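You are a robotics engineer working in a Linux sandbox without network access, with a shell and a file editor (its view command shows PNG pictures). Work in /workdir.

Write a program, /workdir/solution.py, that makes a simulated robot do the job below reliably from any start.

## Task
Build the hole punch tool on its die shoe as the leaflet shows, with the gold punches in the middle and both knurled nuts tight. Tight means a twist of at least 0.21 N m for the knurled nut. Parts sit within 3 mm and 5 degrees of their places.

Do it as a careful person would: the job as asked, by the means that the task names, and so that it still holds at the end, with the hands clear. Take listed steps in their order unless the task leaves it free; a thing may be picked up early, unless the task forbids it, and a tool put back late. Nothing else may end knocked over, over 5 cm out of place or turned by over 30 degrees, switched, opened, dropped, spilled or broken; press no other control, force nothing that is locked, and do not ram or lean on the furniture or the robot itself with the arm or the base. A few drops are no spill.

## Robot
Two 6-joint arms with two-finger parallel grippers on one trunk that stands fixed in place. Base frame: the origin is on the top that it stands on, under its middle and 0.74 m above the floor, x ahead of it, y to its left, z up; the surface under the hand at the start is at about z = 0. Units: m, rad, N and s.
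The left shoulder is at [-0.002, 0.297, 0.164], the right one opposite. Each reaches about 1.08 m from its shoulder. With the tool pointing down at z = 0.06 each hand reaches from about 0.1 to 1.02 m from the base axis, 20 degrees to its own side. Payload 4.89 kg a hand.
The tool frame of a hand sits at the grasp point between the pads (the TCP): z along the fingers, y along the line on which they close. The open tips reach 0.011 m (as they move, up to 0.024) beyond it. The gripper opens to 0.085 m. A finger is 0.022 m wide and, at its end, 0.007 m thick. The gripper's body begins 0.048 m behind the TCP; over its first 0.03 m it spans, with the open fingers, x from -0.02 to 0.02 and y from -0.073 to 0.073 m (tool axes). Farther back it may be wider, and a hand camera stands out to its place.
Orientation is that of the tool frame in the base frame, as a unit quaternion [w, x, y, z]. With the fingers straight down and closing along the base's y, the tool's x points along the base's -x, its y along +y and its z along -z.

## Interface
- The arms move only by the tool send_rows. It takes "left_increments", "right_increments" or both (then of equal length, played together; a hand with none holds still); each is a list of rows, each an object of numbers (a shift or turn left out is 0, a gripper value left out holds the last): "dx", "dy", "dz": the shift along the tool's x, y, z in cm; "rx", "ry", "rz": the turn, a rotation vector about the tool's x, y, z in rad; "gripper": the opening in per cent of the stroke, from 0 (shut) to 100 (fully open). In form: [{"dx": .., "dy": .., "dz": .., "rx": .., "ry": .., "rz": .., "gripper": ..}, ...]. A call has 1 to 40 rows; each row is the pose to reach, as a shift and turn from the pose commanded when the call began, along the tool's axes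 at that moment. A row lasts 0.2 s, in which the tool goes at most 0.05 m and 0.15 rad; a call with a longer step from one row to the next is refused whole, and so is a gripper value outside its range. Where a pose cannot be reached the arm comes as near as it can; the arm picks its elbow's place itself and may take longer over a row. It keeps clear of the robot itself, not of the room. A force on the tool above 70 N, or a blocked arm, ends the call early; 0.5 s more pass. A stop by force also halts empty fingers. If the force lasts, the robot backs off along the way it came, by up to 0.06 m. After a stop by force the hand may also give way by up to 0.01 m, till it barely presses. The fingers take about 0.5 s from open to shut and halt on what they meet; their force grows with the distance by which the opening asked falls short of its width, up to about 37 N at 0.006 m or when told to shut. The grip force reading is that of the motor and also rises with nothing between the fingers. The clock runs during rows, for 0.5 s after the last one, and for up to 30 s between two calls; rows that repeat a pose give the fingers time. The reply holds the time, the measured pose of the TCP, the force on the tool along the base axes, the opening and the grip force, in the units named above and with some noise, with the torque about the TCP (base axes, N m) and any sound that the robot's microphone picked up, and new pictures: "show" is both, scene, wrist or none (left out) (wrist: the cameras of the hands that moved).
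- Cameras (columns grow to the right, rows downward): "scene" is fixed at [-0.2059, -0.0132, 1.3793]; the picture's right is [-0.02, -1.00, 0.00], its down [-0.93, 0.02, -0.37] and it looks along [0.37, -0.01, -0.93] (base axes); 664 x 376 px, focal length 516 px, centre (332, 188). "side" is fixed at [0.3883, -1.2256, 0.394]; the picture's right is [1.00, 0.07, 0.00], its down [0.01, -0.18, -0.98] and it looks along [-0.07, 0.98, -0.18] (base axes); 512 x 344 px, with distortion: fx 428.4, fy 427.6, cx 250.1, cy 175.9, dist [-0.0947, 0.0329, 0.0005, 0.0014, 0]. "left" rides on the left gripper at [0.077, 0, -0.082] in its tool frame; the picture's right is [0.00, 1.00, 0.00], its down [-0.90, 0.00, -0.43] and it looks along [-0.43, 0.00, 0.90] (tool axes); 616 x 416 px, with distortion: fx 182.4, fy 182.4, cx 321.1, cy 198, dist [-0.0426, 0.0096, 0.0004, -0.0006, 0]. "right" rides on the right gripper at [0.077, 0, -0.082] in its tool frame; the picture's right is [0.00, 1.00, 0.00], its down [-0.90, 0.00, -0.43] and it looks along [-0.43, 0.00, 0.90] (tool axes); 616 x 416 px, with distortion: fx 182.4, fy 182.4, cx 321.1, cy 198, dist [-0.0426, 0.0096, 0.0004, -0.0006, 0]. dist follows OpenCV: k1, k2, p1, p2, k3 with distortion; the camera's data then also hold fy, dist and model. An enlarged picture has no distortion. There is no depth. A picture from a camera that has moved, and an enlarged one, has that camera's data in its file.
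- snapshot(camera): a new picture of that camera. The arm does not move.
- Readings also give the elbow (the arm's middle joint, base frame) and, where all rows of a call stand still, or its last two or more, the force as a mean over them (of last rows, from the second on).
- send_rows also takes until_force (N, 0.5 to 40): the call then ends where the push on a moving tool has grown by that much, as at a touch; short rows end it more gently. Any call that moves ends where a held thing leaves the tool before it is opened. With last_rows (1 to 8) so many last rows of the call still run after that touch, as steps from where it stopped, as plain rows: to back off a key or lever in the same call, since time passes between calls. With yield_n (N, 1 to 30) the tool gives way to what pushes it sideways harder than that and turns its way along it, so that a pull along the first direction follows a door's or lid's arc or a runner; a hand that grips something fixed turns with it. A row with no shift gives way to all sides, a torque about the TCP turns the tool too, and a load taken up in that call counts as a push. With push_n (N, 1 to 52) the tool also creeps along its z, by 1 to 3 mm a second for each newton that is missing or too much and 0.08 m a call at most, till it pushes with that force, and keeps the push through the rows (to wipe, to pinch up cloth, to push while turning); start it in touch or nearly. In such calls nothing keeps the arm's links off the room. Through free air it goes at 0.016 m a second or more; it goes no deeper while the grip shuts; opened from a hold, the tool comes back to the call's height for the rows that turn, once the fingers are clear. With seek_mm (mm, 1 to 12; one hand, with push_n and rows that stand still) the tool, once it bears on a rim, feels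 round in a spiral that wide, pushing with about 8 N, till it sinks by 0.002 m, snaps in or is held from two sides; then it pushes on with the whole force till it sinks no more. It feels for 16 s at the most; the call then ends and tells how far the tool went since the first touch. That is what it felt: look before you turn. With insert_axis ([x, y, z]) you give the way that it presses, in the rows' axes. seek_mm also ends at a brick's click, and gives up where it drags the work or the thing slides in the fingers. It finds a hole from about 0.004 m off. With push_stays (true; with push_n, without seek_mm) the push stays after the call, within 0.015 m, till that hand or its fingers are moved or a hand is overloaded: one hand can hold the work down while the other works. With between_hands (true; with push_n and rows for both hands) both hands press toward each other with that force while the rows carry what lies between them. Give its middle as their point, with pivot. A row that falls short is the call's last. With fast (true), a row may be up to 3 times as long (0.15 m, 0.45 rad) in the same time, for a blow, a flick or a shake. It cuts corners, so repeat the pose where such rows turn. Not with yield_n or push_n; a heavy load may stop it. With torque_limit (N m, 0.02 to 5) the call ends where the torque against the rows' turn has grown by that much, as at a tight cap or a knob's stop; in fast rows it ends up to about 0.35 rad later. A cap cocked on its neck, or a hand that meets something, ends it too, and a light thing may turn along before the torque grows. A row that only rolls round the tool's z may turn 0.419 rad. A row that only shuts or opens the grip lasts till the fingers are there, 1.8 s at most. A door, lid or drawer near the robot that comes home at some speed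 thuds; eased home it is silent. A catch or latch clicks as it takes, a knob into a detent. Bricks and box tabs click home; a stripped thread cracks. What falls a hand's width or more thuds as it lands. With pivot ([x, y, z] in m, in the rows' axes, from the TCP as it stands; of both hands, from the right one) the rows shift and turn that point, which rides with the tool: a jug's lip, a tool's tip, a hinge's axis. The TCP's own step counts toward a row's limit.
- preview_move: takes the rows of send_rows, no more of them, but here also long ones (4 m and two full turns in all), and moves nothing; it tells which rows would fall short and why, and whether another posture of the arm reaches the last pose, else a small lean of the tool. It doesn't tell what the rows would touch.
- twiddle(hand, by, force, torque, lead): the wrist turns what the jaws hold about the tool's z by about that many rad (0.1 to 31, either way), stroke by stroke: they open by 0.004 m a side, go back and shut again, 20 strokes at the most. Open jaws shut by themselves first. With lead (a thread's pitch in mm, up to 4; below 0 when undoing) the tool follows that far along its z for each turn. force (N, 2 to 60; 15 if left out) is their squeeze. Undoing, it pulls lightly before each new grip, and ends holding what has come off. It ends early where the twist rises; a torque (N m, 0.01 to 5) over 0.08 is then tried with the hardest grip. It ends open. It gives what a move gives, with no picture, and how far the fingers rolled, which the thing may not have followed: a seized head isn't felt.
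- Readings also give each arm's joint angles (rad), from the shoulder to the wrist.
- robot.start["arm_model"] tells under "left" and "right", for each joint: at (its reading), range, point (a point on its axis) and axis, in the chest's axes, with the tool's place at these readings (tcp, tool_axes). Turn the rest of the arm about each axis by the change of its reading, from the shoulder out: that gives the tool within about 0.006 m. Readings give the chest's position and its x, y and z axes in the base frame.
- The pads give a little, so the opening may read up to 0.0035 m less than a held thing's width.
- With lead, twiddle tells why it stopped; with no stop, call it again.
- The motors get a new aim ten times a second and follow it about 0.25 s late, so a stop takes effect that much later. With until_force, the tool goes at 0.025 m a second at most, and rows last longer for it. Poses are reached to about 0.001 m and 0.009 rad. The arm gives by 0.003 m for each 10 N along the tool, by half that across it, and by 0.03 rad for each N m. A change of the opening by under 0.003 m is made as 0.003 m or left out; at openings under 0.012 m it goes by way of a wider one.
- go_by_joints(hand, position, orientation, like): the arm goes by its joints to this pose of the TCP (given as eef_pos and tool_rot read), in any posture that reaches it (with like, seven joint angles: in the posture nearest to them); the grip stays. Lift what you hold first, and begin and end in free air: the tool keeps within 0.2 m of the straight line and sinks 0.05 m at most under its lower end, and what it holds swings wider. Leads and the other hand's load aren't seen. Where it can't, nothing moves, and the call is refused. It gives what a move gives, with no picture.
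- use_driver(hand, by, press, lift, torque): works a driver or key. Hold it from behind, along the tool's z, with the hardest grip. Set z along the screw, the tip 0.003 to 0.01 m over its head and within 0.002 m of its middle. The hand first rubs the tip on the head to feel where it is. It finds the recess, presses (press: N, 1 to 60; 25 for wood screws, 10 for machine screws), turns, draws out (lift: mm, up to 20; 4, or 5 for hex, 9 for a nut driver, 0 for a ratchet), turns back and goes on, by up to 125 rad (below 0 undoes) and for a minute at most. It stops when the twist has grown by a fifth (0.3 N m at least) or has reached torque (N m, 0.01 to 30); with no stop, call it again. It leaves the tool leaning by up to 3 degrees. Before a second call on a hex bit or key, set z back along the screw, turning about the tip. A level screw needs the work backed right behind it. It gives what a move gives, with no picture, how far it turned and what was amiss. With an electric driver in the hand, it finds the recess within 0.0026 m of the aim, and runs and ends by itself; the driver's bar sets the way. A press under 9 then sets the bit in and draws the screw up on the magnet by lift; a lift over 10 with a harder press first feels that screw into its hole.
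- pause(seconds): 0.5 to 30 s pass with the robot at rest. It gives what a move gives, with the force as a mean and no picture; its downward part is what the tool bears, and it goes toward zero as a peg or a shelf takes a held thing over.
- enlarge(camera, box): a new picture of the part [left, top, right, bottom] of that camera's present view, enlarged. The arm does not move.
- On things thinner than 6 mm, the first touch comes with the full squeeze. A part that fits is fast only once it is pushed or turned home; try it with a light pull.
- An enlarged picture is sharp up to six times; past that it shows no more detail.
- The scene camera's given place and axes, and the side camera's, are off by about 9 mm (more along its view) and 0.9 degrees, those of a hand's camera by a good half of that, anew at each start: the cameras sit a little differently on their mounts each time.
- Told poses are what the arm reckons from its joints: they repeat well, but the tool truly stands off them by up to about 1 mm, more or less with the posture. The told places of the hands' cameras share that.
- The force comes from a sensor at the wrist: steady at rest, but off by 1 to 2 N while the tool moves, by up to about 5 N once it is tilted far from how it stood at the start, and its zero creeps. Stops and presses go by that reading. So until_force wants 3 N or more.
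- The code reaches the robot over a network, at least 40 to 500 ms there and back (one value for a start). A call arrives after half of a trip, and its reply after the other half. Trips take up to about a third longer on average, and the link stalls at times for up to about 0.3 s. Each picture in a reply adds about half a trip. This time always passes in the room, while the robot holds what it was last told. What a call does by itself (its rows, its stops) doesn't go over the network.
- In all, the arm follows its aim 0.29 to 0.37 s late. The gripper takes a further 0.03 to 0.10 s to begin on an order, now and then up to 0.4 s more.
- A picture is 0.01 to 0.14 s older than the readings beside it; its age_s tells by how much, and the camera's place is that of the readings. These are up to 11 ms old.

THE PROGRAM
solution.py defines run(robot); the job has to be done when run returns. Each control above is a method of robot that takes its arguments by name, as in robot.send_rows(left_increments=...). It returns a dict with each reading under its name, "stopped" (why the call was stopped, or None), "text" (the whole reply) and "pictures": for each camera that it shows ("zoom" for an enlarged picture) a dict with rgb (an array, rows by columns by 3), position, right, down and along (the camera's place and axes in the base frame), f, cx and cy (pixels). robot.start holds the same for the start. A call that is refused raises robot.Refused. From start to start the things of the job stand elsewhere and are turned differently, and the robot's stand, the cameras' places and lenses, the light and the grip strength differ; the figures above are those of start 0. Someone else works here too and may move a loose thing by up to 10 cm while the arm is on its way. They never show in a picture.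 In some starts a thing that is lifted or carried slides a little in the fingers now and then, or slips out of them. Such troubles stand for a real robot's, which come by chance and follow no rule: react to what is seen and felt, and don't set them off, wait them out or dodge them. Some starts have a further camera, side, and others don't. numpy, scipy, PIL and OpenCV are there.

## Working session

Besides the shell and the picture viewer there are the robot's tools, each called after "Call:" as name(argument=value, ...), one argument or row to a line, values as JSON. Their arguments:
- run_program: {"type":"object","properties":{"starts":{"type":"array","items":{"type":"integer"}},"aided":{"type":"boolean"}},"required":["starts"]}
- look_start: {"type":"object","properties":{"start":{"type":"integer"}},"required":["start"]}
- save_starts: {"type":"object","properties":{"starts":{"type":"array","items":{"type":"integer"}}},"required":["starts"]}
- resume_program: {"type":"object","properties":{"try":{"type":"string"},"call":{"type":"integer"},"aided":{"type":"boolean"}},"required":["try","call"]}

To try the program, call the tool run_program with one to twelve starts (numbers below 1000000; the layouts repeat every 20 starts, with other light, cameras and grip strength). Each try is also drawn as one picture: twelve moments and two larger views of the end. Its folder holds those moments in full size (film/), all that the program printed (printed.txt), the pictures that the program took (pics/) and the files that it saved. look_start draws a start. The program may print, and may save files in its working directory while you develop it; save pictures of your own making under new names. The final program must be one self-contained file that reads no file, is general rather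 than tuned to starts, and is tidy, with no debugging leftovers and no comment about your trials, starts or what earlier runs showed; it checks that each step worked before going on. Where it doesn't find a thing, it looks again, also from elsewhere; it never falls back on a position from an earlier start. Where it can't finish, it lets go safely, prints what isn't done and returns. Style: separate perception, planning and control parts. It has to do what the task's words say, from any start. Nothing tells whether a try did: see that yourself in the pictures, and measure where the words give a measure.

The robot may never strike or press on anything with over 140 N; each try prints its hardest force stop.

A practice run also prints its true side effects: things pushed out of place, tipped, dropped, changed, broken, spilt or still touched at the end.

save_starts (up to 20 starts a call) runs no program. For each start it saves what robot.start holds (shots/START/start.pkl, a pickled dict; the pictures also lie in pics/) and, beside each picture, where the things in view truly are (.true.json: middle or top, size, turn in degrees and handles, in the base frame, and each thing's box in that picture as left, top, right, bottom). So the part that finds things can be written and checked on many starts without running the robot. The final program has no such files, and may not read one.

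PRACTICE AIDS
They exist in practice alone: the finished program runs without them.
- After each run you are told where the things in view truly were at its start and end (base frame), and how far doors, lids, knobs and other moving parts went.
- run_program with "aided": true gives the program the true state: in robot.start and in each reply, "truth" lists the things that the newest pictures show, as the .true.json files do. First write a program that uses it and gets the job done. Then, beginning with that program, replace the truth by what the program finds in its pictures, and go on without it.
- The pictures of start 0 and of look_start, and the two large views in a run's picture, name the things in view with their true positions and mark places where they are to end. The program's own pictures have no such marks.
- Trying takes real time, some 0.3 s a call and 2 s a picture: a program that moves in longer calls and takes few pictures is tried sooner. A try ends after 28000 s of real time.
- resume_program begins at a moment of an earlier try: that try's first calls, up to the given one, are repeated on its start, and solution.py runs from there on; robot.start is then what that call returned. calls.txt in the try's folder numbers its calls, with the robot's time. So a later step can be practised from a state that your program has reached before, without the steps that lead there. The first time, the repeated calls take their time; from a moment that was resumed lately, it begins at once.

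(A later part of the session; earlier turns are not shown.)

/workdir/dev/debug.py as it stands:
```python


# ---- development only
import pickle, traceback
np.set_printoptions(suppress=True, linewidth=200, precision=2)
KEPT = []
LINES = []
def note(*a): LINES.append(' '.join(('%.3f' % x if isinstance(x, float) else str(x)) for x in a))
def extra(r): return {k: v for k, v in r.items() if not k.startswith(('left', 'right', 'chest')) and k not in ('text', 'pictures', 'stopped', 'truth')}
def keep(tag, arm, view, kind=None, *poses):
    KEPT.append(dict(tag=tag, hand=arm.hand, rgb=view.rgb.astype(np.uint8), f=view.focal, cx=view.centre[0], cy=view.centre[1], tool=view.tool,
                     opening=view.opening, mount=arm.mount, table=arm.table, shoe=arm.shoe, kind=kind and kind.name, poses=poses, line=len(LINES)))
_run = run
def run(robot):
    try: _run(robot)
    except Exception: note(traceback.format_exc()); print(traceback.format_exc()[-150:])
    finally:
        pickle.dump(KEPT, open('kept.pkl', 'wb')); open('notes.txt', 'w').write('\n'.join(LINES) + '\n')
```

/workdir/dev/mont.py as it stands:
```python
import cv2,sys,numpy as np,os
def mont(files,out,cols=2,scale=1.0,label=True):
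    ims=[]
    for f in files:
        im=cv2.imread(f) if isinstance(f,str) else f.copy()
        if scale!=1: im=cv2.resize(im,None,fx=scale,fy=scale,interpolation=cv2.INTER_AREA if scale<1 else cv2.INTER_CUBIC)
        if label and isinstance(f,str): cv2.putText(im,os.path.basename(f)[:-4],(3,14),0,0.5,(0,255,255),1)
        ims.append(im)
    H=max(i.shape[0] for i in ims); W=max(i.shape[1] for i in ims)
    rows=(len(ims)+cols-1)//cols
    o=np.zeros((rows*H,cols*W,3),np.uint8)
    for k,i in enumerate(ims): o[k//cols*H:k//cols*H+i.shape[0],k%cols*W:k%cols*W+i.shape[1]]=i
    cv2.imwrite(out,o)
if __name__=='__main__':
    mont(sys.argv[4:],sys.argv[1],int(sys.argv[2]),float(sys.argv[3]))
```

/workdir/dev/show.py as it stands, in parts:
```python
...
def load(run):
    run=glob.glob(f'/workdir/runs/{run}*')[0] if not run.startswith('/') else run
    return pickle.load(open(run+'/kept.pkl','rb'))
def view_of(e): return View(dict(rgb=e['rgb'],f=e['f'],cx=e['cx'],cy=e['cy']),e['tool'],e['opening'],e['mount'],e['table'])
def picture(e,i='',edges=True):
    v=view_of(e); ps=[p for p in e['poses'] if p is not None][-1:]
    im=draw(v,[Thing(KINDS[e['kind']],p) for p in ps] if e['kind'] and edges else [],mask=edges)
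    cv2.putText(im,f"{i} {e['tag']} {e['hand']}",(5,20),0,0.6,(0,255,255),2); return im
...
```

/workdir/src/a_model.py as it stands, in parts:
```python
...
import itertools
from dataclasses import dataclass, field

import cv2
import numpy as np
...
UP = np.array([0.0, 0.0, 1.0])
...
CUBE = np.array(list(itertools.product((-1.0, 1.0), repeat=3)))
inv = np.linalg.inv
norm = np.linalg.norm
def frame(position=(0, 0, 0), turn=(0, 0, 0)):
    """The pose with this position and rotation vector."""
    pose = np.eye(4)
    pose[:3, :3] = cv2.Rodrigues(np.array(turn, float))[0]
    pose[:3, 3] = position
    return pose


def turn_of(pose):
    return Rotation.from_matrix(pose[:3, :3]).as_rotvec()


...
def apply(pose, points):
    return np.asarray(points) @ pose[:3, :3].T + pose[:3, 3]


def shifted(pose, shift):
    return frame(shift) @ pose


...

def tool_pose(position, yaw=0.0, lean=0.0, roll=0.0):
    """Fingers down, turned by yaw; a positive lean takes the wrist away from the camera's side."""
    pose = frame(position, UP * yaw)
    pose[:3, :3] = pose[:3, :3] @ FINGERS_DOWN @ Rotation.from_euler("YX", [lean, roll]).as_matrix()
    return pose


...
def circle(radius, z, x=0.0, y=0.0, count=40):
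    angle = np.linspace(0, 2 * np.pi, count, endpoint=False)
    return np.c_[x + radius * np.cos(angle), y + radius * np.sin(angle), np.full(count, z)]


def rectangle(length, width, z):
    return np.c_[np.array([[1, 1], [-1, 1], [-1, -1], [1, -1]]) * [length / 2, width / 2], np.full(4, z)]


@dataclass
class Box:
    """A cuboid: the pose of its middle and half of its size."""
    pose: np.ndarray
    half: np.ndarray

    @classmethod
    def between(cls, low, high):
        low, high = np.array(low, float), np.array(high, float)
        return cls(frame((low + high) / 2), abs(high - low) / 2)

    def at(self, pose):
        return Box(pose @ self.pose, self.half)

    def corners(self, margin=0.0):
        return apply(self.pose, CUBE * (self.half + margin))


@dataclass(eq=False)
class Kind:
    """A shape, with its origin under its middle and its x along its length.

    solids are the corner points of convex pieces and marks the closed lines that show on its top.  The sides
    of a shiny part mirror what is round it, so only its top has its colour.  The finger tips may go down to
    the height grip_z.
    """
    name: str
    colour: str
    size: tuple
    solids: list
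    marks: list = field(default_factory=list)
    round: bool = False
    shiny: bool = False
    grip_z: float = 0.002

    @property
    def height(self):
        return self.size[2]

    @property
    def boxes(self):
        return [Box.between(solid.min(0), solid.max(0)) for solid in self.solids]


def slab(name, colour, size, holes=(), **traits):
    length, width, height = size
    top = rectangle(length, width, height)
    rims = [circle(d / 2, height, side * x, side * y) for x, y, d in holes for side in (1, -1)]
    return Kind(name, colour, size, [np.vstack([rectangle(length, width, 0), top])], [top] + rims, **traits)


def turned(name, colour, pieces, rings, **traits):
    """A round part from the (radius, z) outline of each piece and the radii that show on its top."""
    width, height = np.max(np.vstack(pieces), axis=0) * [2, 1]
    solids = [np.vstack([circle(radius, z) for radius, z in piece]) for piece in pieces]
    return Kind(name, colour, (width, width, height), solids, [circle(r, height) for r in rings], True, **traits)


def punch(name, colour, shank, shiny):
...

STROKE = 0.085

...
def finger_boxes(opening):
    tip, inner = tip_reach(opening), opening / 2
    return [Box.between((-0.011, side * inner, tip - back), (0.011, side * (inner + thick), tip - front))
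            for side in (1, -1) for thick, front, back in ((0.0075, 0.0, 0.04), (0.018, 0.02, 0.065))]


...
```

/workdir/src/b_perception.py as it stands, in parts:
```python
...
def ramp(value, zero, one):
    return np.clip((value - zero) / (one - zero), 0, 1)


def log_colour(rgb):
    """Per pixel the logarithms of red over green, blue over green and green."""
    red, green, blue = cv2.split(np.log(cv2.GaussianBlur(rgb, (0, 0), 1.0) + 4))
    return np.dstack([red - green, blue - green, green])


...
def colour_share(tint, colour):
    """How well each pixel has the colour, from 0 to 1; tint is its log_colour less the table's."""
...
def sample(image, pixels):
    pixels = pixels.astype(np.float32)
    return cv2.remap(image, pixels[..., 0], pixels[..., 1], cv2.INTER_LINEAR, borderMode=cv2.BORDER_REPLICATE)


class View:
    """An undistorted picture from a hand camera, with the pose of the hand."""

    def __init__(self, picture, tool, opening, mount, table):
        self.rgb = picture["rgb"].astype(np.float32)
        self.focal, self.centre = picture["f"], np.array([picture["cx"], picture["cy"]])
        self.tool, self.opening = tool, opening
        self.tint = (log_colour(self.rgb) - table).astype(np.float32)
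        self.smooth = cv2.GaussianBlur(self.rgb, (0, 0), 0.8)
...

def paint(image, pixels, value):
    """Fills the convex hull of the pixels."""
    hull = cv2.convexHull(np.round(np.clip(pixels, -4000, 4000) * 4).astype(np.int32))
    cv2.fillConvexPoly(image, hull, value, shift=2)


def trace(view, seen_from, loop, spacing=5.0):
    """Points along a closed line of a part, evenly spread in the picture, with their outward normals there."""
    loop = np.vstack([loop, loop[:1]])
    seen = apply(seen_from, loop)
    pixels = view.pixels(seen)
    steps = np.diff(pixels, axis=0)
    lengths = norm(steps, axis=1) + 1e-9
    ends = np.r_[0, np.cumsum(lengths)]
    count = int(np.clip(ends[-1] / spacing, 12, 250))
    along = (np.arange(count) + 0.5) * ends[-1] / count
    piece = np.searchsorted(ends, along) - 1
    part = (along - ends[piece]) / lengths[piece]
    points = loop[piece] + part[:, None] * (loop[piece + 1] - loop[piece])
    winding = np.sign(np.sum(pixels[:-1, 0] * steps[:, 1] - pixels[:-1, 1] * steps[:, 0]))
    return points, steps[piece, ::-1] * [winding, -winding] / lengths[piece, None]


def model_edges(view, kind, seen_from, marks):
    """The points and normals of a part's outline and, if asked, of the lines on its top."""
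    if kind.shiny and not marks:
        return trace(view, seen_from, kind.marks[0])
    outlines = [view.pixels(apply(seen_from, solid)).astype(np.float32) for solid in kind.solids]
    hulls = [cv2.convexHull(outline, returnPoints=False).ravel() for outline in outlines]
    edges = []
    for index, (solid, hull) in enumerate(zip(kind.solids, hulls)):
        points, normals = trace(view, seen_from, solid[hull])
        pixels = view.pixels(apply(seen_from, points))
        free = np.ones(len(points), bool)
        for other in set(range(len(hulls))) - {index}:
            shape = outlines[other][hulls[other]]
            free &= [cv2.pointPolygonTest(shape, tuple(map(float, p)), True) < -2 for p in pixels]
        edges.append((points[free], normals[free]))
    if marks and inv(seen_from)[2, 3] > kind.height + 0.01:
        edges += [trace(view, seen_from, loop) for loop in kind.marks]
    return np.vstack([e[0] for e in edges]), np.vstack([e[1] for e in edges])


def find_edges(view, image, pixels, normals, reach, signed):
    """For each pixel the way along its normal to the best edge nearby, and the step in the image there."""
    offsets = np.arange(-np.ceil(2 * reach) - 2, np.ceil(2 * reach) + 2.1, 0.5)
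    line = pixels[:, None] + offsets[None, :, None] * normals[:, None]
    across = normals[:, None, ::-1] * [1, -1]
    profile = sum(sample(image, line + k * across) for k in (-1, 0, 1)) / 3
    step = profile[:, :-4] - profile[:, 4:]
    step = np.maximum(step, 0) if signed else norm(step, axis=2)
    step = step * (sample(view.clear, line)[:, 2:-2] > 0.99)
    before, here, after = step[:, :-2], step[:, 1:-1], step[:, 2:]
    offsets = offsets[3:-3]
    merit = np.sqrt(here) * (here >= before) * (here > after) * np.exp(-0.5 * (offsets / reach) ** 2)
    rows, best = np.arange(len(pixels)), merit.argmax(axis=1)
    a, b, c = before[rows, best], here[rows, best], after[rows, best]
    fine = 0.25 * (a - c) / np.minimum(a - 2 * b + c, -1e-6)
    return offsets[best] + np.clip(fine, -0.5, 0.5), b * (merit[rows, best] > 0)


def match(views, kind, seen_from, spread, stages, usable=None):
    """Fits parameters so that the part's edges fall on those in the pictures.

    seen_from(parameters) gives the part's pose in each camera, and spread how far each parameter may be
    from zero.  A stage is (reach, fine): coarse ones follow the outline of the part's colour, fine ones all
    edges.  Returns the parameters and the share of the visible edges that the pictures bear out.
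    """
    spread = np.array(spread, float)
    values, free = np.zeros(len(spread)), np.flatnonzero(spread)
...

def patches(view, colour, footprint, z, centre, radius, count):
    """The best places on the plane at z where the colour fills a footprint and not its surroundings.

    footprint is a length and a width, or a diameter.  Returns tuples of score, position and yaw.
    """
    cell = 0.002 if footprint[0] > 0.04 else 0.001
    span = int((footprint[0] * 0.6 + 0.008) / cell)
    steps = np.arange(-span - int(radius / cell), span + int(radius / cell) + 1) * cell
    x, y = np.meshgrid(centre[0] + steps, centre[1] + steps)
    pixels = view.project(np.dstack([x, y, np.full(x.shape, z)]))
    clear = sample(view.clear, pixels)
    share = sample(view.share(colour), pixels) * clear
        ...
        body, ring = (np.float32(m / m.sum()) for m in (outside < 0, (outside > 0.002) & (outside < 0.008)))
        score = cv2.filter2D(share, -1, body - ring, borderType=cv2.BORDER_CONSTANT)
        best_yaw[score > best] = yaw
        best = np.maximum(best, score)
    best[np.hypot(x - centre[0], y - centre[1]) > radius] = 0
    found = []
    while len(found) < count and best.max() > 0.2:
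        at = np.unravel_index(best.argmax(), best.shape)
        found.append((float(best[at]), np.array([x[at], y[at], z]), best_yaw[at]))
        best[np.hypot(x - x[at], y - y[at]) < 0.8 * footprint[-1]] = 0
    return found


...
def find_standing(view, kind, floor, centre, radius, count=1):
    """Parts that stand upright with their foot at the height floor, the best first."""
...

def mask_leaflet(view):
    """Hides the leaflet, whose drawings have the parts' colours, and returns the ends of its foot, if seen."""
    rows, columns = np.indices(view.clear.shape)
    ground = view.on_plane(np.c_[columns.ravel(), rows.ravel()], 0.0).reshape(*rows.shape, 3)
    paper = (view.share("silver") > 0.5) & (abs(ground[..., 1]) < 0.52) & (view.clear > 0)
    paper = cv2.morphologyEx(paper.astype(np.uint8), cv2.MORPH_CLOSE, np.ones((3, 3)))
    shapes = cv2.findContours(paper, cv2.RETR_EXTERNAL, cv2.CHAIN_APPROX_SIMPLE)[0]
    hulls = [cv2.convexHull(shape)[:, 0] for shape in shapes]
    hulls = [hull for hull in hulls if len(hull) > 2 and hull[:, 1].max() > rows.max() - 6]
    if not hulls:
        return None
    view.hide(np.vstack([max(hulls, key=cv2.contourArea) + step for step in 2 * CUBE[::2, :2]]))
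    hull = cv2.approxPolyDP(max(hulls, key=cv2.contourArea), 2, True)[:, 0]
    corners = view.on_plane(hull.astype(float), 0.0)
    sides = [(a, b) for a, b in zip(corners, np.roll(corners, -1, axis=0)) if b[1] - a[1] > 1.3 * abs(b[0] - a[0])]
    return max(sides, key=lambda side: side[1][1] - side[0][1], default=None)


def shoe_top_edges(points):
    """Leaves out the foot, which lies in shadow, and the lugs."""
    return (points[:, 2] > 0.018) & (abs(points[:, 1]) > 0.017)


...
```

View /workdir/pics/m2.png

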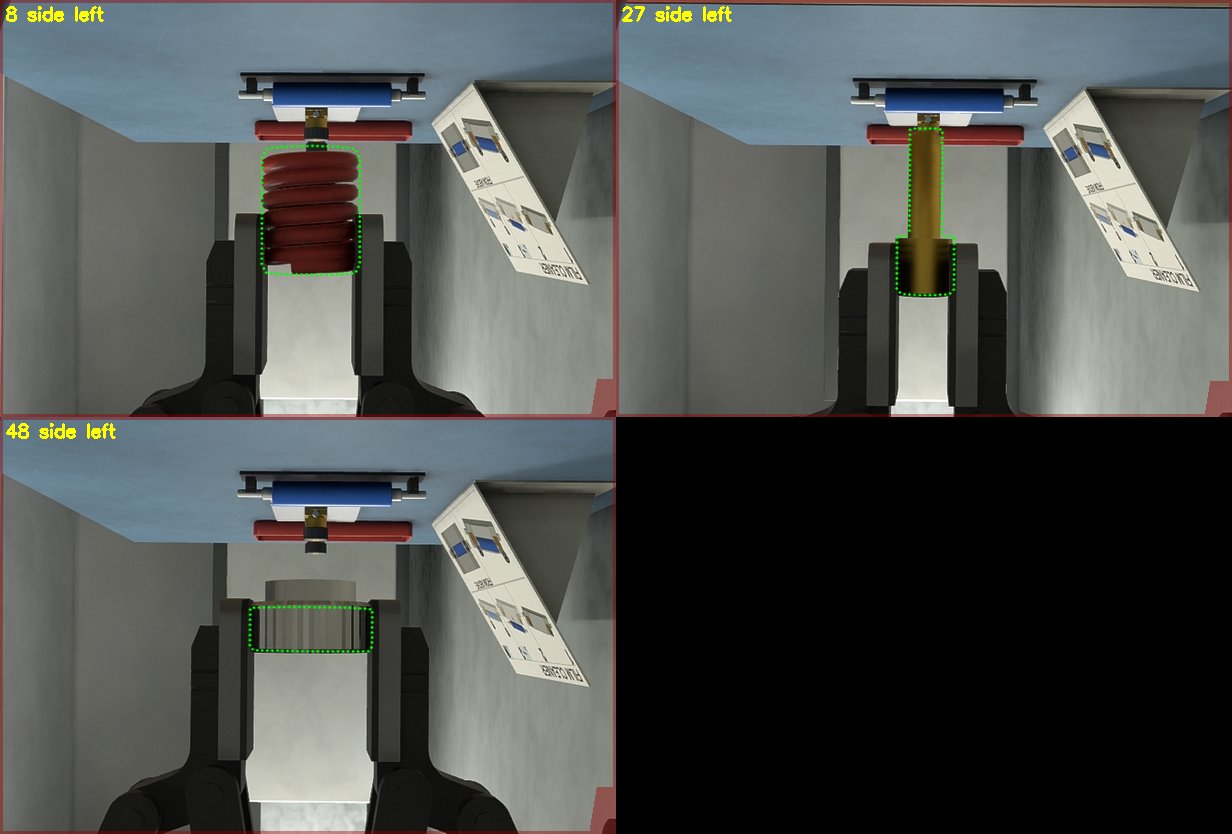

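View /workdir/pics/m.png

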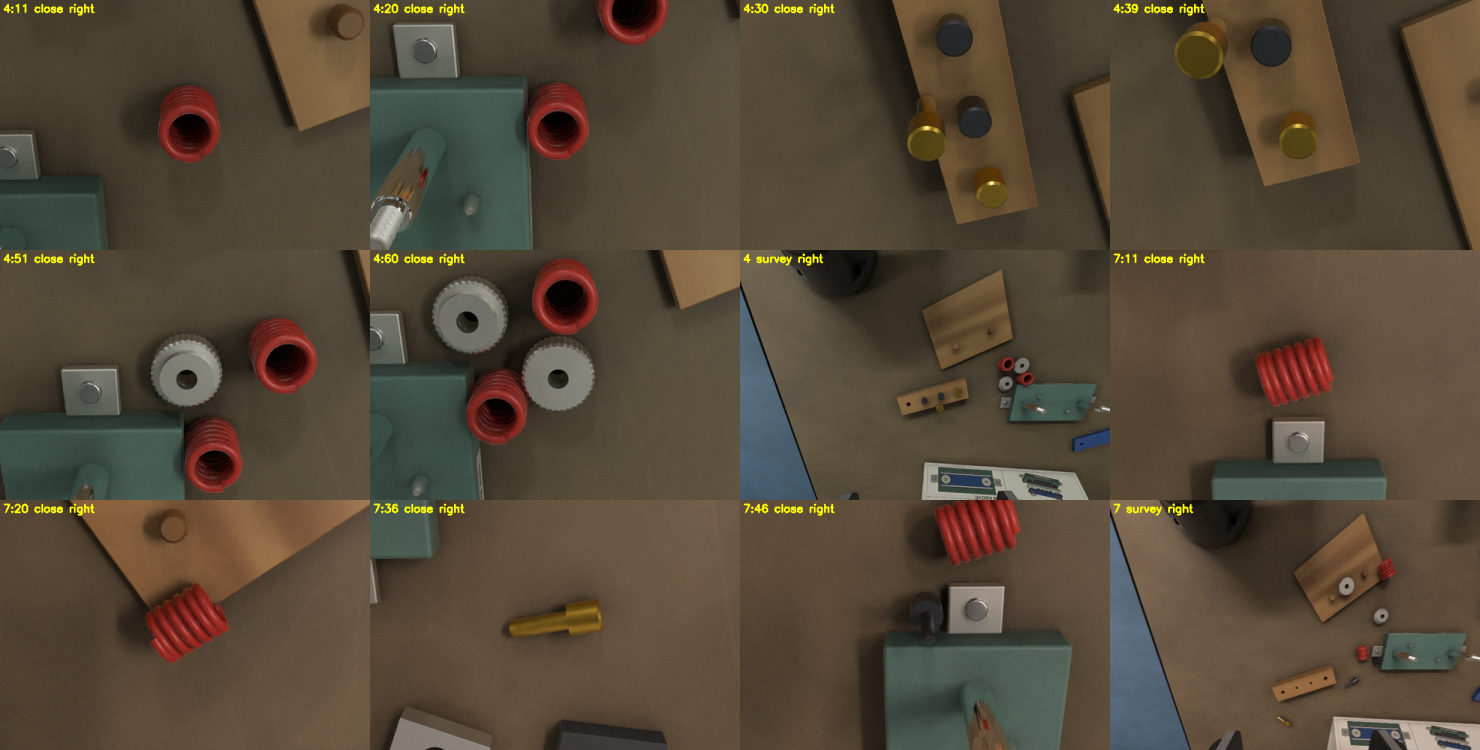

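```bash
cd /workdir && cp -r src /tmp/src_old
python3 - <<'E'
s=open('/workdir/src/a_model.py').read()
a=s.index('@dataclass(eq=False)\nclass Kind'); b=s.index('STROKE = 0.085')
new='''@dataclass(eq=False)
class Kind:
    """A shape, with its origin under its middle and its x along its length.

    solids are the corner points of convex pieces, the one to grip first; top and bottom are the closed lines
    that show on these faces, the outermost first.  The sides of a shiny part mirror what is round it, so that
    only its upper face has its colour.  A reversible part works either way up.  On a part that stands, the
    finger tips may go down to the height grip_z.
    """
    name: str
    colour: str
    size: tuple
    solids: list
    top: list = field(default_factory=list)
    bottom: list = field(default_factory=list)
    round: bool = False
    shiny: bool = False
    reversible: bool = False
    grip_z: float = 0.002

    @property
    def height(self):
        return self.size[2]

    @cached_property
    def boxes(self):
        return [Box.between(solid.min(0), solid.max(0)) for solid in self.solids]

    def turned_over(self, pose):
        return pose @ frame(UP * self.height, (np.pi, 0, 0))


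@dataclass(eq=False)
class Thing:
    """A thing at its place, and how well the pictures bore that out, from 0 to 1."""
    kind: Kind
    pose: np.ndarray
    quality: float = 1.0

    @property
    def middle(self):
        return apply(self.pose, UP * self.kind.height / 2)

    @property
    def tilt(self):
        return angle_between(self.pose[:3, 2], UP)

    @property
    def points(self):
        return apply(self.pose, np.vstack(self.kind.solids))

    @property
    def boxes(self):
        return [box.at(self.pose) for box in self.kind.boxes]

    def surroundings(self, margin):
        return np.vstack([box.corners(margin) for box in self.boxes])


def slab(name, colour, size, holes=(), **traits):
    """A cuboid with pairs of holes (x, y, diameter) on opposite sides of its middle."""
    length, width, height = size
    top, bottom = ([rectangle(length, width, z)] + [circle(d / 2, z, side * x, side * y)
                                                    for x, y, d in holes for side in (1, -1)] for z in (height, 0))
    return Kind(name, colour, size, [np.vstack([bottom[0], top[0]])], top, bottom, **traits)


def turned(name, colour, size, pieces, top=(), bottom=(), **traits):
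    """A round part, from the outline of each piece and the rings on its faces, all as (radius, z) in mm."""
    def rings(outline):
        return [circle(radius / 1000, z / 1000) for radius, z in outline]

    return Kind(name, colour, size, [np.vstack(rings(piece)) for piece in pieces], rings(top), rings(bottom),
                round=True, **traits)


def punch(name, colour, shank_mm, **traits):
    pieces = [[(7, 26), (7, 39), (6, 40)], [(shank_mm / 2, 0), (shank_mm / 2, 26)]]
    return turned(name, colour, (0.014, 0.014, 0.040), pieces, [(6, 40)], [(7, 26)], grip_z=0.028, **traits)


def shoe_body(length, width, height, radius):
    rings = [rectangle(length - 2 * radius * (1 - np.cos(a)), width - 2 * radius * (1 - np.cos(a)),
                       height - radius * (1 - np.sin(a))) for a in np.linspace(0, np.pi / 2, 5)]
    return Kind("die shoe", "green", (length, width, height), [np.vstack(rings + [rectangle(length, width, 0)])])


POST_X, GOLD_X, BLACK_X = 0.062, 0.0095, 0.0285
DOWEL_X, DOWEL_Y = 0.036, -0.016
DOWEL_TOP, POST_TOP, STUD_TOP = 0.030, 0.076, 0.096
THREAD_PITCH = 0.00125
PUNCH_HOLES = [(GOLD_X, 0, 0.0086), (BLACK_X, 0, 0.0056)]

SHOE = shoe_body(0.170, 0.080, 0.020, 0.0015)
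DIE = slab("die plate", "dark", (0.088, 0.050, 0.012), PUNCH_HOLES + [(DOWEL_X, DOWEL_Y, 0.0066)])
GUIDE = slab("guide plate", "silver", (0.156, 0.044, 0.012), PUNCH_HOLES + [(POST_X, 0, 0.0147)],
             shiny=True, reversible=True)
HEAD = slab("head plate", "blue", (0.156, 0.036, 0.010), [(POST_X, 0, 0.009)], reversible=True)
SPRING = turned("spring", "red", (0.024, 0.024, 0.030), [[(10, 0.8), (11.6, 3), (11.6, 27), (10, 29.2)]],
                reversible=True, grip_z=0.016)
GOLD_PUNCH = punch("gold punch", "gold", 8)
BLACK_PUNCH = punch("black punch", "black", 5, shiny=True)
NUT = turned("nut", "silver", (0.030, 0.030, 0.017),
             [[(14, 5), (14.8, 6), (14.8, 16), (14, 17)], [(10, 0), (10.7, 0.7), (10.7, 5)]],
             [(14, 17), (4, 17)], [(14, 5), (10, 0), (4, 0)], shiny=True, grip_z=0.005)
BLOCK = slab("punch block", "wood", (0.150, 0.040, 0.030))
BOARD = slab("parts board", "wood", (0.150, 0.110, 0.008))

# What each holder carries, with the height of those parts' feet.
CONTENTS = {BLOCK: {GOLD_PUNCH: 0.004, BLACK_PUNCH: 0.004}, BOARD: {SPRING: 0.008, NUT: 0.008}}

TABLE = Box.between((-0.2, -0.8, -0.1), (1.0, 0.8, 0.0))
WORK_AREA = np.array([[0.0, -0.54], [0.75, 0.54]])


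def shoe_fittings(shoe):
    """The bare metal on the shoe: its lugs, dowels, posts and studs."""
    boxes = []
    for side in (1, -1):
        boxes.append(Box.between((side * 0.085, -0.013, 0), (side * 0.106, 0.013, 0.010)))
        for x, y, radius, top in ((DOWEL_X, DOWEL_Y, 0.003, DOWEL_TOP), (POST_X, 0, 0.007, POST_TOP),
                                  (POST_X, 0, 0.004, STUD_TOP)):
            boxes.append(Box.between((-radius, -radius, SHOE.height), (radius, radius, top))
                         .at(frame((side * x, side * y, 0))))
    return [box.at(shoe) for box in boxes]


def leaflet_box(foot):
    """The leaflet's front sheet, which leans back from its foot, and the room behind it."""
    way = foot[1] - foot[0]
    standing = frame((foot[0] + foot[1]) / 2, UP * (np.arctan2(way[1], way[0]) - np.pi / 2))
    half = norm(way) / 2 + 0.005
    return Box.between((0, -half, 0), (0.19, half, 0.29)).at(standing @ frame(turn=(0, 0.33, 0)))


'''
s=s[:a]+new+s[b:]
s=s.replace("from dataclasses import dataclass, field\n","from dataclasses import dataclass, field\nfrom functools import cached_property\n")
s=s.replace('''def tool_pose(position''','''def turned_about(pose, point, turn):
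    return frame(point, turn) @ shifted(pose, -np.asarray(point))


def unit(vector):
    return vector / max(norm(vector), 1e-9)


def angle_between(a, b):
    return np.arctan2(norm(np.cross(a, b)), np.dot(a, b))


def turn_between(a, b):
    """The shortest turn that takes the direction a to b."""
    return unit(np.cross(a, b)) * angle_between(a, b)


def tool_pose(position''')
open('/workdir/src/a_model.py','w').write(s)

s=open('/workdir/src/b_perception.py').read()
a=s.index('class View:'); b=s.index('def trace(')
s=s[:a]+'''def paint(image, pixels, value):
    """Fills the convex hull of the pixels."""
    hull = cv2.convexHull(np.round(np.clip(pixels, -4000, 4000) * 4).astype(np.int32))
    cv2.fillConvexPoly(image, hull, value, shift=2)


class View:
    """An undistorted picture from a hand camera, with the pose of the hand."""

    def __init__(self, picture, tool, opening, mount, table):
        self.rgb = picture["rgb"].astype(np.float32)
        self.focal, self.centre = picture["f"], np.array([picture["cx"], picture["cy"]])
        self.tool, self.camera = tool, tool @ mount
        self.eye = self.camera[:3, 3]
        self.tint = (log_colour(self.rgb) - table).astype(np.float32)
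        self.smooth = cv2.GaussianBlur(self.rgb, (0, 0), 0.8)
        self.shares = {}
        self.clear = np.zeros(self.rgb.shape[:2], np.float32)
        self.clear[3:-3, 3:-3] = 1
        for finger in finger_boxes(opening):
            self.hide(finger.at(tool).corners(0.0012))

    def share(self, colour):
        if colour not in self.shares:
            self.shares[colour] = colour_share(self.tint, colour).astype(np.float32)
        return self.shares[colour]

    def pixels(self, seen):
        """Pixels of points given in the camera's frame."""
        return seen[..., :2] / np.maximum(seen[..., 2:], 0.01) * self.focal + self.centre

    def project(self, points):
        return self.pixels(apply(inv(self.camera), points))

    def on_plane(self, pixels, z):
        pixels = np.atleast_2d(pixels)
        rays = np.c_[(pixels - self.centre) / self.focal, np.ones(len(pixels))] @ self.camera[:3, :3].T
        return self.eye + rays * (z - self.eye[2]) / np.minimum(rays[:, 2:], -0.05)

    def hide(self, points):
        paint(self.clear, self.project(points), 0)

    def shows(self, points, boxes):
        """Which points are in the picture and not behind one of the boxes."""
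        shown = sample(self.clear, self.project(points)[:, None])[:, 0] > 0.99
        if boxes:
            into, half = inv([box.pose for box in boxes]), np.array([box.half for box in boxes])[:, None] - 0.0007
            eye = (into[:, :3, :3] @ self.eye + into[:, :3, 3])[:, None]
            rays = (points - self.eye) @ into[:, :3, :3].swapaxes(1, 2) + 1e-12
            low, high = (-half - eye) / rays, (half - eye) / rays
            enters, leaves = np.minimum(low, high).max(axis=2), np.maximum(low, high).min(axis=2)
            shown &= ~np.any(np.maximum(enters, 0) < np.minimum(leaves, 1), axis=0)
        return shown


'''+s[b:]
s=s.replace("ends[-1] / spacing, 12, 250","ends[-1] / spacing, 24, 200")
a=s.index('def model_edges('); b=s.index('def find_edges(')
s=s[:a]+'''def coloured_pieces(kind, pose):
    """The convex pieces of a part that show its colour in this pose."""
    if kind.shiny and abs(pose[2, 2]) > 0.8:
        return (kind.top if pose[2, 2] > 0 else kind.bottom)[:1]
    return kind.solids


def model_edges(view, kind, seen_from, fine):
    """Points and normals of the outline of a part's colour or, if fine, of all its edges that face the camera."""
    pieces = kind.solids if fine else coloured_pieces(kind, view.camera @ seen_from)
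    outlines = [view.pixels(apply(seen_from, piece)).astype(np.float32) for piece in pieces]
    hulls = [cv2.convexHull(outline, returnPoints=False).ravel() for outline in outlines]
    edges = []
    for index, (piece, hull) in enumerate(zip(pieces, hulls)):
        points, normals = trace(view, seen_from, piece[hull])
        pixels = view.pixels(apply(seen_from, points))
        free = np.ones(len(points), bool)
        for other in set(range(len(hulls))) - {index}:
            shape = outlines[other][hulls[other]]
            free &= [cv2.pointPolygonTest(shape, tuple(map(float, p)), True) < -2 for p in pixels]
        edges.append((points[free], normals[free]))
    above = inv(seen_from)[2, 3] - kind.height / 2
    if fine and abs(above) > kind.height / 2 + 0.02:
        edges += [trace(view, seen_from, loop) for loop in (kind.top if above > 0 else kind.bottom)]
    return np.vstack([e[0] for e in edges]), np.vstack([e[1] for e in edges])


'''+s[b:]
a=s.index('def match('); b=s.index('def patches(')
s=s[:a]+'''@dataclass
class Edges:
    """Points of a part, and where a picture has them along their normals."""
    view: View
    points: np.ndarray
    normals: np.ndarray
    found: np.ndarray
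    strength: np.ndarray
    blur: float
    slack: float

    @classmethod
    def search(cls, view, kind, seen_from, reach, fine, usable):
        points, normals = model_edges(view, kind, seen_from, fine)
        keep = usable(view, points, view.camera @ seen_from)
        if keep.sum() < 8:
            return None
        points, normals, seen = points[keep], normals[keep], apply(seen_from, points[keep])
        pixels, scale = view.pixels(seen), view.focal / np.median(seen[:, 2])
        image, faint = (view.smooth, 7.0) if fine else (view.share(kind.colour), 0.08)
        way, step = find_edges(view, image, pixels, normals, np.clip(reach * scale, 1, 100), not fine)
        return cls(view, points, normals, pixels + way[:, None] * normals, ramp(step, faint, 3 * faint),
                   max(0.4 * reach * scale, 0.6), max(0.0005 * scale, 1.0))

    def misses(self, seen_from):
        return np.sum((self.view.pixels(apply(seen_from, self.points)) - self.found) * self.normals, axis=1)


def match(views, kind, seen_from, spread, stages, usable):
    """Fits parameters so that the part's edges fall on those in the pictures.

    seen_from(parameters) gives the part's pose in each camera, and spread how far each parameter may be
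    from zero.  A stage is (reach, fine): coarse ones follow the outline of the part's colour, fine ones all
    edges.  usable(view, points, pose) tells which points count.  Returns the parameters and the share of
    those points that the pictures bear out.
    """
    spread = np.array(spread, float)
    values, free = np.zeros(len(spread)), np.flatnonzero(spread)
    prior, nudges = spread[free] ** -2.0, 1e-5 * np.eye(len(spread))[free]
    edges = []

    def misses(trial):
        return np.concatenate([e.misses(pose) / e.blur for e, pose in zip(edges, seen_from(trial)) if e])

    for reach, fine in stages:
        edges = [Edges.search(view, kind, pose, reach, fine, usable) for view, pose in zip(views, seen_from(values))]
        if not any(edges):
            return values, 0.0
        strength = np.concatenate([e.strength for e in edges if e])
        for _ in range(4):
            miss = misses(values)
            slopes = np.stack([(misses(values + nudge) - miss) / 1e-5 for nudge in nudges], axis=1)
            weighted = slopes.T * (0.1 * strength / (1 + miss ** 2))
            values[free] -= np.linalg.solve(weighted @ slopes + np.diag(prior), weighted @ miss + prior * values[free])
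    return values, np.mean(np.concatenate([(abs(e.misses(pose)) < e.slack) & (e.strength > 0)
                                           for e, pose in zip(edges, seen_from(values)) if e]))


COARSE = [(0.006, False), (0.004, False), (0.002, False)]
FINE = [(0.0015, True), (0.0008, True), (0.0005, True), (0.0005, True)]


def colour_inside(views, kind, pose, boxes):
    """How well the pictures have the part's colour just inside its outline, as far as boxes don't hide it."""
    shares = []
    for view in views:
        points, normals = model_edges(view, kind, inv(view.camera) @ pose, False)
        points = apply(pose, points)
        inside = view.project(points) - normals * 0.002 * view.focal / norm(pose[:3, 3] - view.eye)
        shares += list(sample(view.share(kind.colour), inside[:, None])[view.shows(points, boxes), 0])
    return np.sum(shares) / max(len(shares), 12)


def refit(views, thing, spread, boxes=(), axes=None, stages=COARSE[1:] + FINE):
    """The thing with its pose refined by a shift and a turn about its middle; boxes may hide some of it.

    spread limits the three shifts and the three turns, along the base's axes or those of the pose axes.
    """
    about = frame(thing.middle, (0, 0, 0) if axes is None else turn_of(axes))
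    rest, cameras = inv(about) @ thing.pose, [inv(view.camera) @ about for view in views]

    def seen_from(v):
        moved = frame(v[:3], v[3:]) @ rest
        return [camera @ moved for camera in cameras]

    v, support = match(views, thing.kind, seen_from, spread, stages,
                       lambda view, points, pose: view.shows(apply(pose, points), boxes))
    pose = about @ frame(v[:3], v[3:]) @ rest
    return Thing(thing.kind, pose, support * np.sqrt(colour_inside(views, thing.kind, pose, boxes)))


def refit_flat(view, thing, boxes, stages=COARSE[1:] + FINE):
    """Refines a thing's place on whatever it rests on."""
    spins = not thing.kind.round or np.sin(thing.tilt) > 0.1
    return refit([view], thing, [0.01, 0.01, 0, 0, 0, 0.1 * spins], boxes, stages=stages)


'''+s[b:]
a=s.index('@dataclass(eq=False)\nclass Thing'); b=s.index('def mask_leaflet(')
s=s[:a]+'''def find_standing(view, kind, floor, centre, radius, boxes=()):
    """Things of a kind that stand upright with their foot at the height floor, the best first."""
    footprint = kind.size[:1] if kind.round else kind.size[:2]
    z = floor + (kind.boxes[0].pose[2, 3] if kind.round and not kind.shiny else kind.height)
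    things = []
    for position, yaw in patches(view, kind.colour, footprint, z, centre, radius, 4 if kind.round else 2):
        thing = refit_flat(view, Thing(kind, frame([*position, floor], UP * yaw)), boxes, COARSE[kind.round:] + FINE)
        if all(norm(thing.middle - other.middle) > 0.008 for other in things):
            things.append(thing)
    return sorted(things, key=lambda thing: -thing.quality)


@dataclass
class Blob:
    """A patch of one colour in a picture, and the direction in which its middle is seen."""
    view: View
    mask: np.ndarray
    ray: np.ndarray

    def at_height(self, z):
        return self.view.eye + self.ray * (z - self.view.eye[2]) / self.ray[2]


def find_blobs(view, kind, known):
    """Patches that have a part's colour and about its size, the likeliest first.

    known lists the colour and the box of all that is known to be there; it explains the patches it makes.
    """
    free = np.ones(view.clear.shape, np.float32)
    for colour, box in sorted(known, key=lambda entry: entry[1].corners()[:, 2].max()):
        if colour == kind.colour or {colour, kind.colour} == {"dark", "black"}:
            paint(free, view.project(box.corners(0.0015)), 0)
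        elif box.pose[2, 2] > 0.99:
            paint(free, view.project(box.corners()[1::2]), 1)
    mask = np.uint8(view.share(kind.colour) * view.clear * free > 0.35)
    scale = view.focal / view.eye[2]
    for operation, size in ((cv2.MORPH_OPEN, 0.002), (cv2.MORPH_CLOSE, 0.003 if kind.round else 0.02)):
        width = int(size * scale) | 1
        mask = cv2.morphologyEx(mask, operation, cv2.getStructuringElement(cv2.MORPH_ELLIPSE, (width, width)))
    blobs = []
    for shape in cv2.findContours(mask, cv2.RETR_EXTERNAL, cv2.CHAIN_APPROX_NONE)[0]:
        ground = view.on_plane(shape[:, 0].astype(float), 0.01)
        size = cv2.contourArea(ground[:, :2].astype(np.float32)) / (kind.size[1] * max(kind.size))
        if 0.08 < size < 4 and np.all((WORK_AREA[0] < ground[:, :2]) & (ground[:, :2] < WORK_AREA[1])):
            filled = cv2.drawContours(np.zeros_like(mask), [shape], 0, 1, cv2.FILLED)
            middle = view.on_plane(np.argwhere(filled).mean(axis=0)[::-1], 0.0)[0]
            blobs.append((abs(np.log(size / 0.8)), Blob(view, filled, unit(middle - view.eye))))
    return [blob for _, blob in sorted(blobs, key=lambda entry: entry[0])]


def triangulate(blobs):
    """The point nearest to the blobs' rays, and by how much it misses them."""
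    across = np.array([np.eye(3) - np.outer(blob.ray, blob.ray) for blob in blobs])
    eyes = np.array([blob.view.eye for blob in blobs])
    point = np.linalg.lstsq(across.sum(axis=0), np.einsum("nij,nj->i", across, eyes), rcond=None)[0]
    return point, norm(np.einsum("nij,nj->ni", across, point - eyes), axis=1).max()


def same_blobs(sighted, views, kind, known):
    """The blobs in the views that agree best with one sighted before, and with each other."""
    def disagreement(blobs):
        point, miss = triangulate([sighted, *blobs])
        return miss + max(0, abs(point[2] - 0.055) - 0.06) - 0.012 * len(blobs)

    choices = itertools.product(*[find_blobs(view, kind, known)[:4] + [None] for view in views])
    groups = [group for group in ([blob for blob in choice if blob] for choice in choices) if len(group) > 1]
    return min(groups, key=disagreement, default=[])


def attitudes(kind):
    """Turns that cover all the ways in which a part may lie."""
    tilts = np.radians(np.arange(0, 91 if kind.reversible else 181, 30))
    spins = np.radians([0] if kind.round else [0, 45, 90, 135])
    for tilt in tilts:
        level = np.sin(tilt) < 0.1
        yaws = [0] if level and kind.round else np.radians(np.arange(0, 360, 15 if kind.round else 10))
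        for yaw, spin in itertools.product(yaws, spins[:1] if level else spins):
            yield Rotation.from_euler("ZYZ", [yaw, tilt, spin]).as_rotvec()


def overlap(blobs, kind, pose):
    """How well the part's colour in this pose covers the blobs and no more."""
    shares = []
    for blob in blobs:
        theirs = blob.mask[::3, ::3]
        ours = np.zeros(theirs.shape, np.uint8)
        for piece in coloured_pieces(kind, pose):
            paint(ours, blob.view.project(apply(pose, piece)) / 3, 1)
        shares.append(np.count_nonzero(ours & theirs) / max(np.count_nonzero(ours | theirs), 1))
    return np.mean(shares)


def solve_pose(blobs, views, kind, boxes):
    """The part that makes these blobs, however it lies."""
    point = triangulate(blobs)[0]
    guesses = []
    for turn in attitudes(kind):
        pose = frame(turn=turn)
        pieces = coloured_pieces(kind, pose)
        middle = np.average([(p.min(axis=0) + p.max(axis=0)) / 2 for p in pieces], axis=0,
                            weights=[np.prod(np.sort(np.ptp(p, axis=0))[1:]) for p in pieces])
        pose = shifted(pose, point - apply(pose, middle))
        guesses.append(Thing(kind, pose, overlap(blobs, kind, pose)))
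    guesses.sort(key=lambda guess: -guess.quality)
    level = [[guess for guess in guesses if way * guess.pose[2, 2] > 0.99][:1] for way in (1, -1)]
    things = [refit(views, guess, [0.01] * 3 + [0.3, 0.3, 0.3], boxes, stages=COARSE + FINE[:1] + FINE)
              for guess in dict.fromkeys(guesses[:12] + sum(level, []))]
    return max(things, key=lambda thing: thing.quality * overlap(blobs, kind, thing.pose) ** 0.5)


'''+s[b:]
s=s.replace("Returns tuples of score, position and yaw.","Returns pairs of position and yaw.")
s=s.replace("found.append((float(best[at]), np.array([x[at], y[at], z]), best_yaw[at]))","found.append(((x[at], y[at]), best_yaw[at]))")
s=s.replace("    view.hide(np.vstack([max(hulls, key=cv2.contourArea) + step for step in 2 * CUBE[::2, :2]]))","    paint(view.clear, np.vstack([max(hulls, key=cv2.contourArea) + step for step in 2 * CUBE[::2, :2]]), 0)")
a=s.index('def shoe_top_edges(')
s=s[:a]+'''def shoe_top_edges(view, points, pose):
    """Leaves out the foot, which lies in shadow, and the lugs."""
    return (points[:, 2] > 0.018) & (abs(points[:, 1]) > 0.017) & view.shows(apply(pose, points), ())


def calibrate(views, mount, shoe, mount_known=False):
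    """Finds how the camera sits on the hand, and the shoe, from pictures of the shoe's top edges."""
    def poses(v):
        return mount @ frame(v[3:6], v[6:]), shoe @ frame([*v[:2], 0], UP * v[2])

    def seen_from(v):
        camera, body = poses(v)
        return [inv(view.tool @ camera) @ body for view in views]

    if mount_known:
        spread, stages = [0.002, 0.002, 0.01] + [0] * 6, COARSE[2:] + FINE
    else:
        spread, stages = [0.02, 0.02, 0.1] + [0.01] * 3 + [0.02] * 3, [(0.008, False)] + COARSE + FINE
    values, support = match(views, SHOE, seen_from, spread, stages, shoe_top_edges)
    return *poses(values), support


'''
open('/workdir/src/b_perception.py','w').write(s)
E
cat > dev/lib.py <<'E'
import glob,sys,pickle,numpy as np,cv2,time
sys.path.insert(0,'/workdir/dev')
from mont import mont
np.set_printoptions(suppress=True,linewidth=170,precision=2)
for f in sorted(glob.glob('/workdir/src/[a-c]_*.py')): exec(compile(open(f).read(),f,'exec'))
_K=(DIE,GUIDE,HEAD,SPRING,GOLD_PUNCH,BLACK_PUNCH,NUT,BLOCK,BOARD,SHOE)
class KD(dict):
    def __missing__(s,n): return next(k for k in _K if n.endswith(k.name))
KINDS=KD({k.name:k for k in _K})
def draw(view,things,scale=1,mask=True):
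    im=view.rgb[...,::-1].copy()
    if mask: im[view.clear<1]=im[view.clear<1]*0.6+[0,0,60]
    im=cv2.resize(im.clip(0,255).astype(np.uint8),None,fx=scale,fy=scale,interpolation=cv2.INTER_CUBIC)
    for t in things:
        M=inv(view.camera)@t.pose; P,n=model_edges(view,t.kind,M,True)
        for u in (view.pixels(apply(M,P))+0.5)*scale-0.5: cv2.circle(im,tuple(np.round(u*8).astype(int)),6,(0,255,0),-1,cv2.LINE_AA,3)
    return im
E
sed -i '/^KINDS=/d' dev/show.py
cat > /tmp/t.py <<'E'
import sys; sys.path.insert(0,'/workdir/dev')
from show import *
ims=[]
for s in (4,7):
    K=load(f'019_start{s}')
    for i,e in enumerate(K):
        if e['tag']!='zoom': continue
        es=[x for x in K[i+1:i+4] if x['tag']=='close' and x['truth']==e['truth']]
        if len(es)<2: continue
        kind=KINDS[e['kind']]; shoe=e['shoe']; c=np.array(e['truth']['centre'])
        known=[('green',b) for b in Thing(SHOE,shoe).boxes]+[('silver',b) for b in shoe_fittings(shoe)]
        t0=time.time()
        sv=view_of(K[i-1]); bl=find_blobs(sv,kind,known)
        if not bl: print('no blob',kind.name); continue
        b=min(bl,key=lambda b:norm(b.at_height(c[2])-c))
        views=[view_of(x) for x in es]
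        g=same_blobs(b,views,kind,known)
        if not g: print('no group',kind.name); continue
        t=solve_pose(g,views,kind,[b for _,b in known])
        print(s,i,kind.name,len(bl),len(g),'tri',(triangulate(g)[0]-c)*1000,'err',(t.middle-c)*1000,'tilt %.0f'%np.degrees(t.tilt),e['truth']['tilt'],'q %.2f ov %.2f'%(t.quality,overlap(g,kind,t.pose)),'t %.1f'%(time.time()-t0))
        ims.append(draw(views[0],[t]))
mont(ims,'/workdir/pics/m.png',4,0.6)
E
python3 /tmp/t.py
```

```text
4 10 spring 2 3 tri [-0.59 -0.24  3.65] err [-0.87 -0.13  2.91] tilt 2 0 q 0.95 ov 0.96 t 0.5
4 19 spring 2 3 tri [-1.   -0.72  3.93] err [-1.04 -0.47  2.44] tilt 2 0 q 0.94 ov 0.94 t 0.5
4 29 gold punch 2 3 tri [-0.19  0.57 11.91] err [-0.08  0.58  1.24] tilt 0 0 q 0.88 ov 0.80 t 0.6
4 38 gold punch 2 3 tri [ 0.25 -0.11 14.29] err [ 0.27 -0.15  1.36] tilt 0 0 q 0.65 ov 0.77 t 0.6
4 50 nut 2 3 tri [-0.15 -0.36  2.38] err [ 0.07  0.16 -4.53] tilt 3 180 q 0.80 ov 0.94 t 0.7
4 59 nut 2 3 tri [-0.45 -0.2   7.25] err [ 0.   -0.34  0.75] tilt 2 0 q 0.88 ov 0.94 t 0.7
7 10 spring 2 3 tri [-0.34 -0.25  0.76] err [-0.45 -0.11  1.17] tilt 88 90 q 0.83 ov 0.93 t 0.5
7 19 spring 2 3 tri [-0.77  0.89  1.54] err [-0.19  1.06  1.11] tilt 93 90 q 0.71 ov 0.92 t 0.5
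7 35 gold punch 1 2 tri [-3.31 -0.35  1.03] err [-0.42  0.26  0.8 ] tilt 83 83 q 0.92 ov 0.84 t 0.7
7 45 black punch 5 3 tri [-1.14  0.22 -3.25] err [-0.89  0.15  0.99] tilt 179 180 q 0.72 ov 0.82 t 0.5
```

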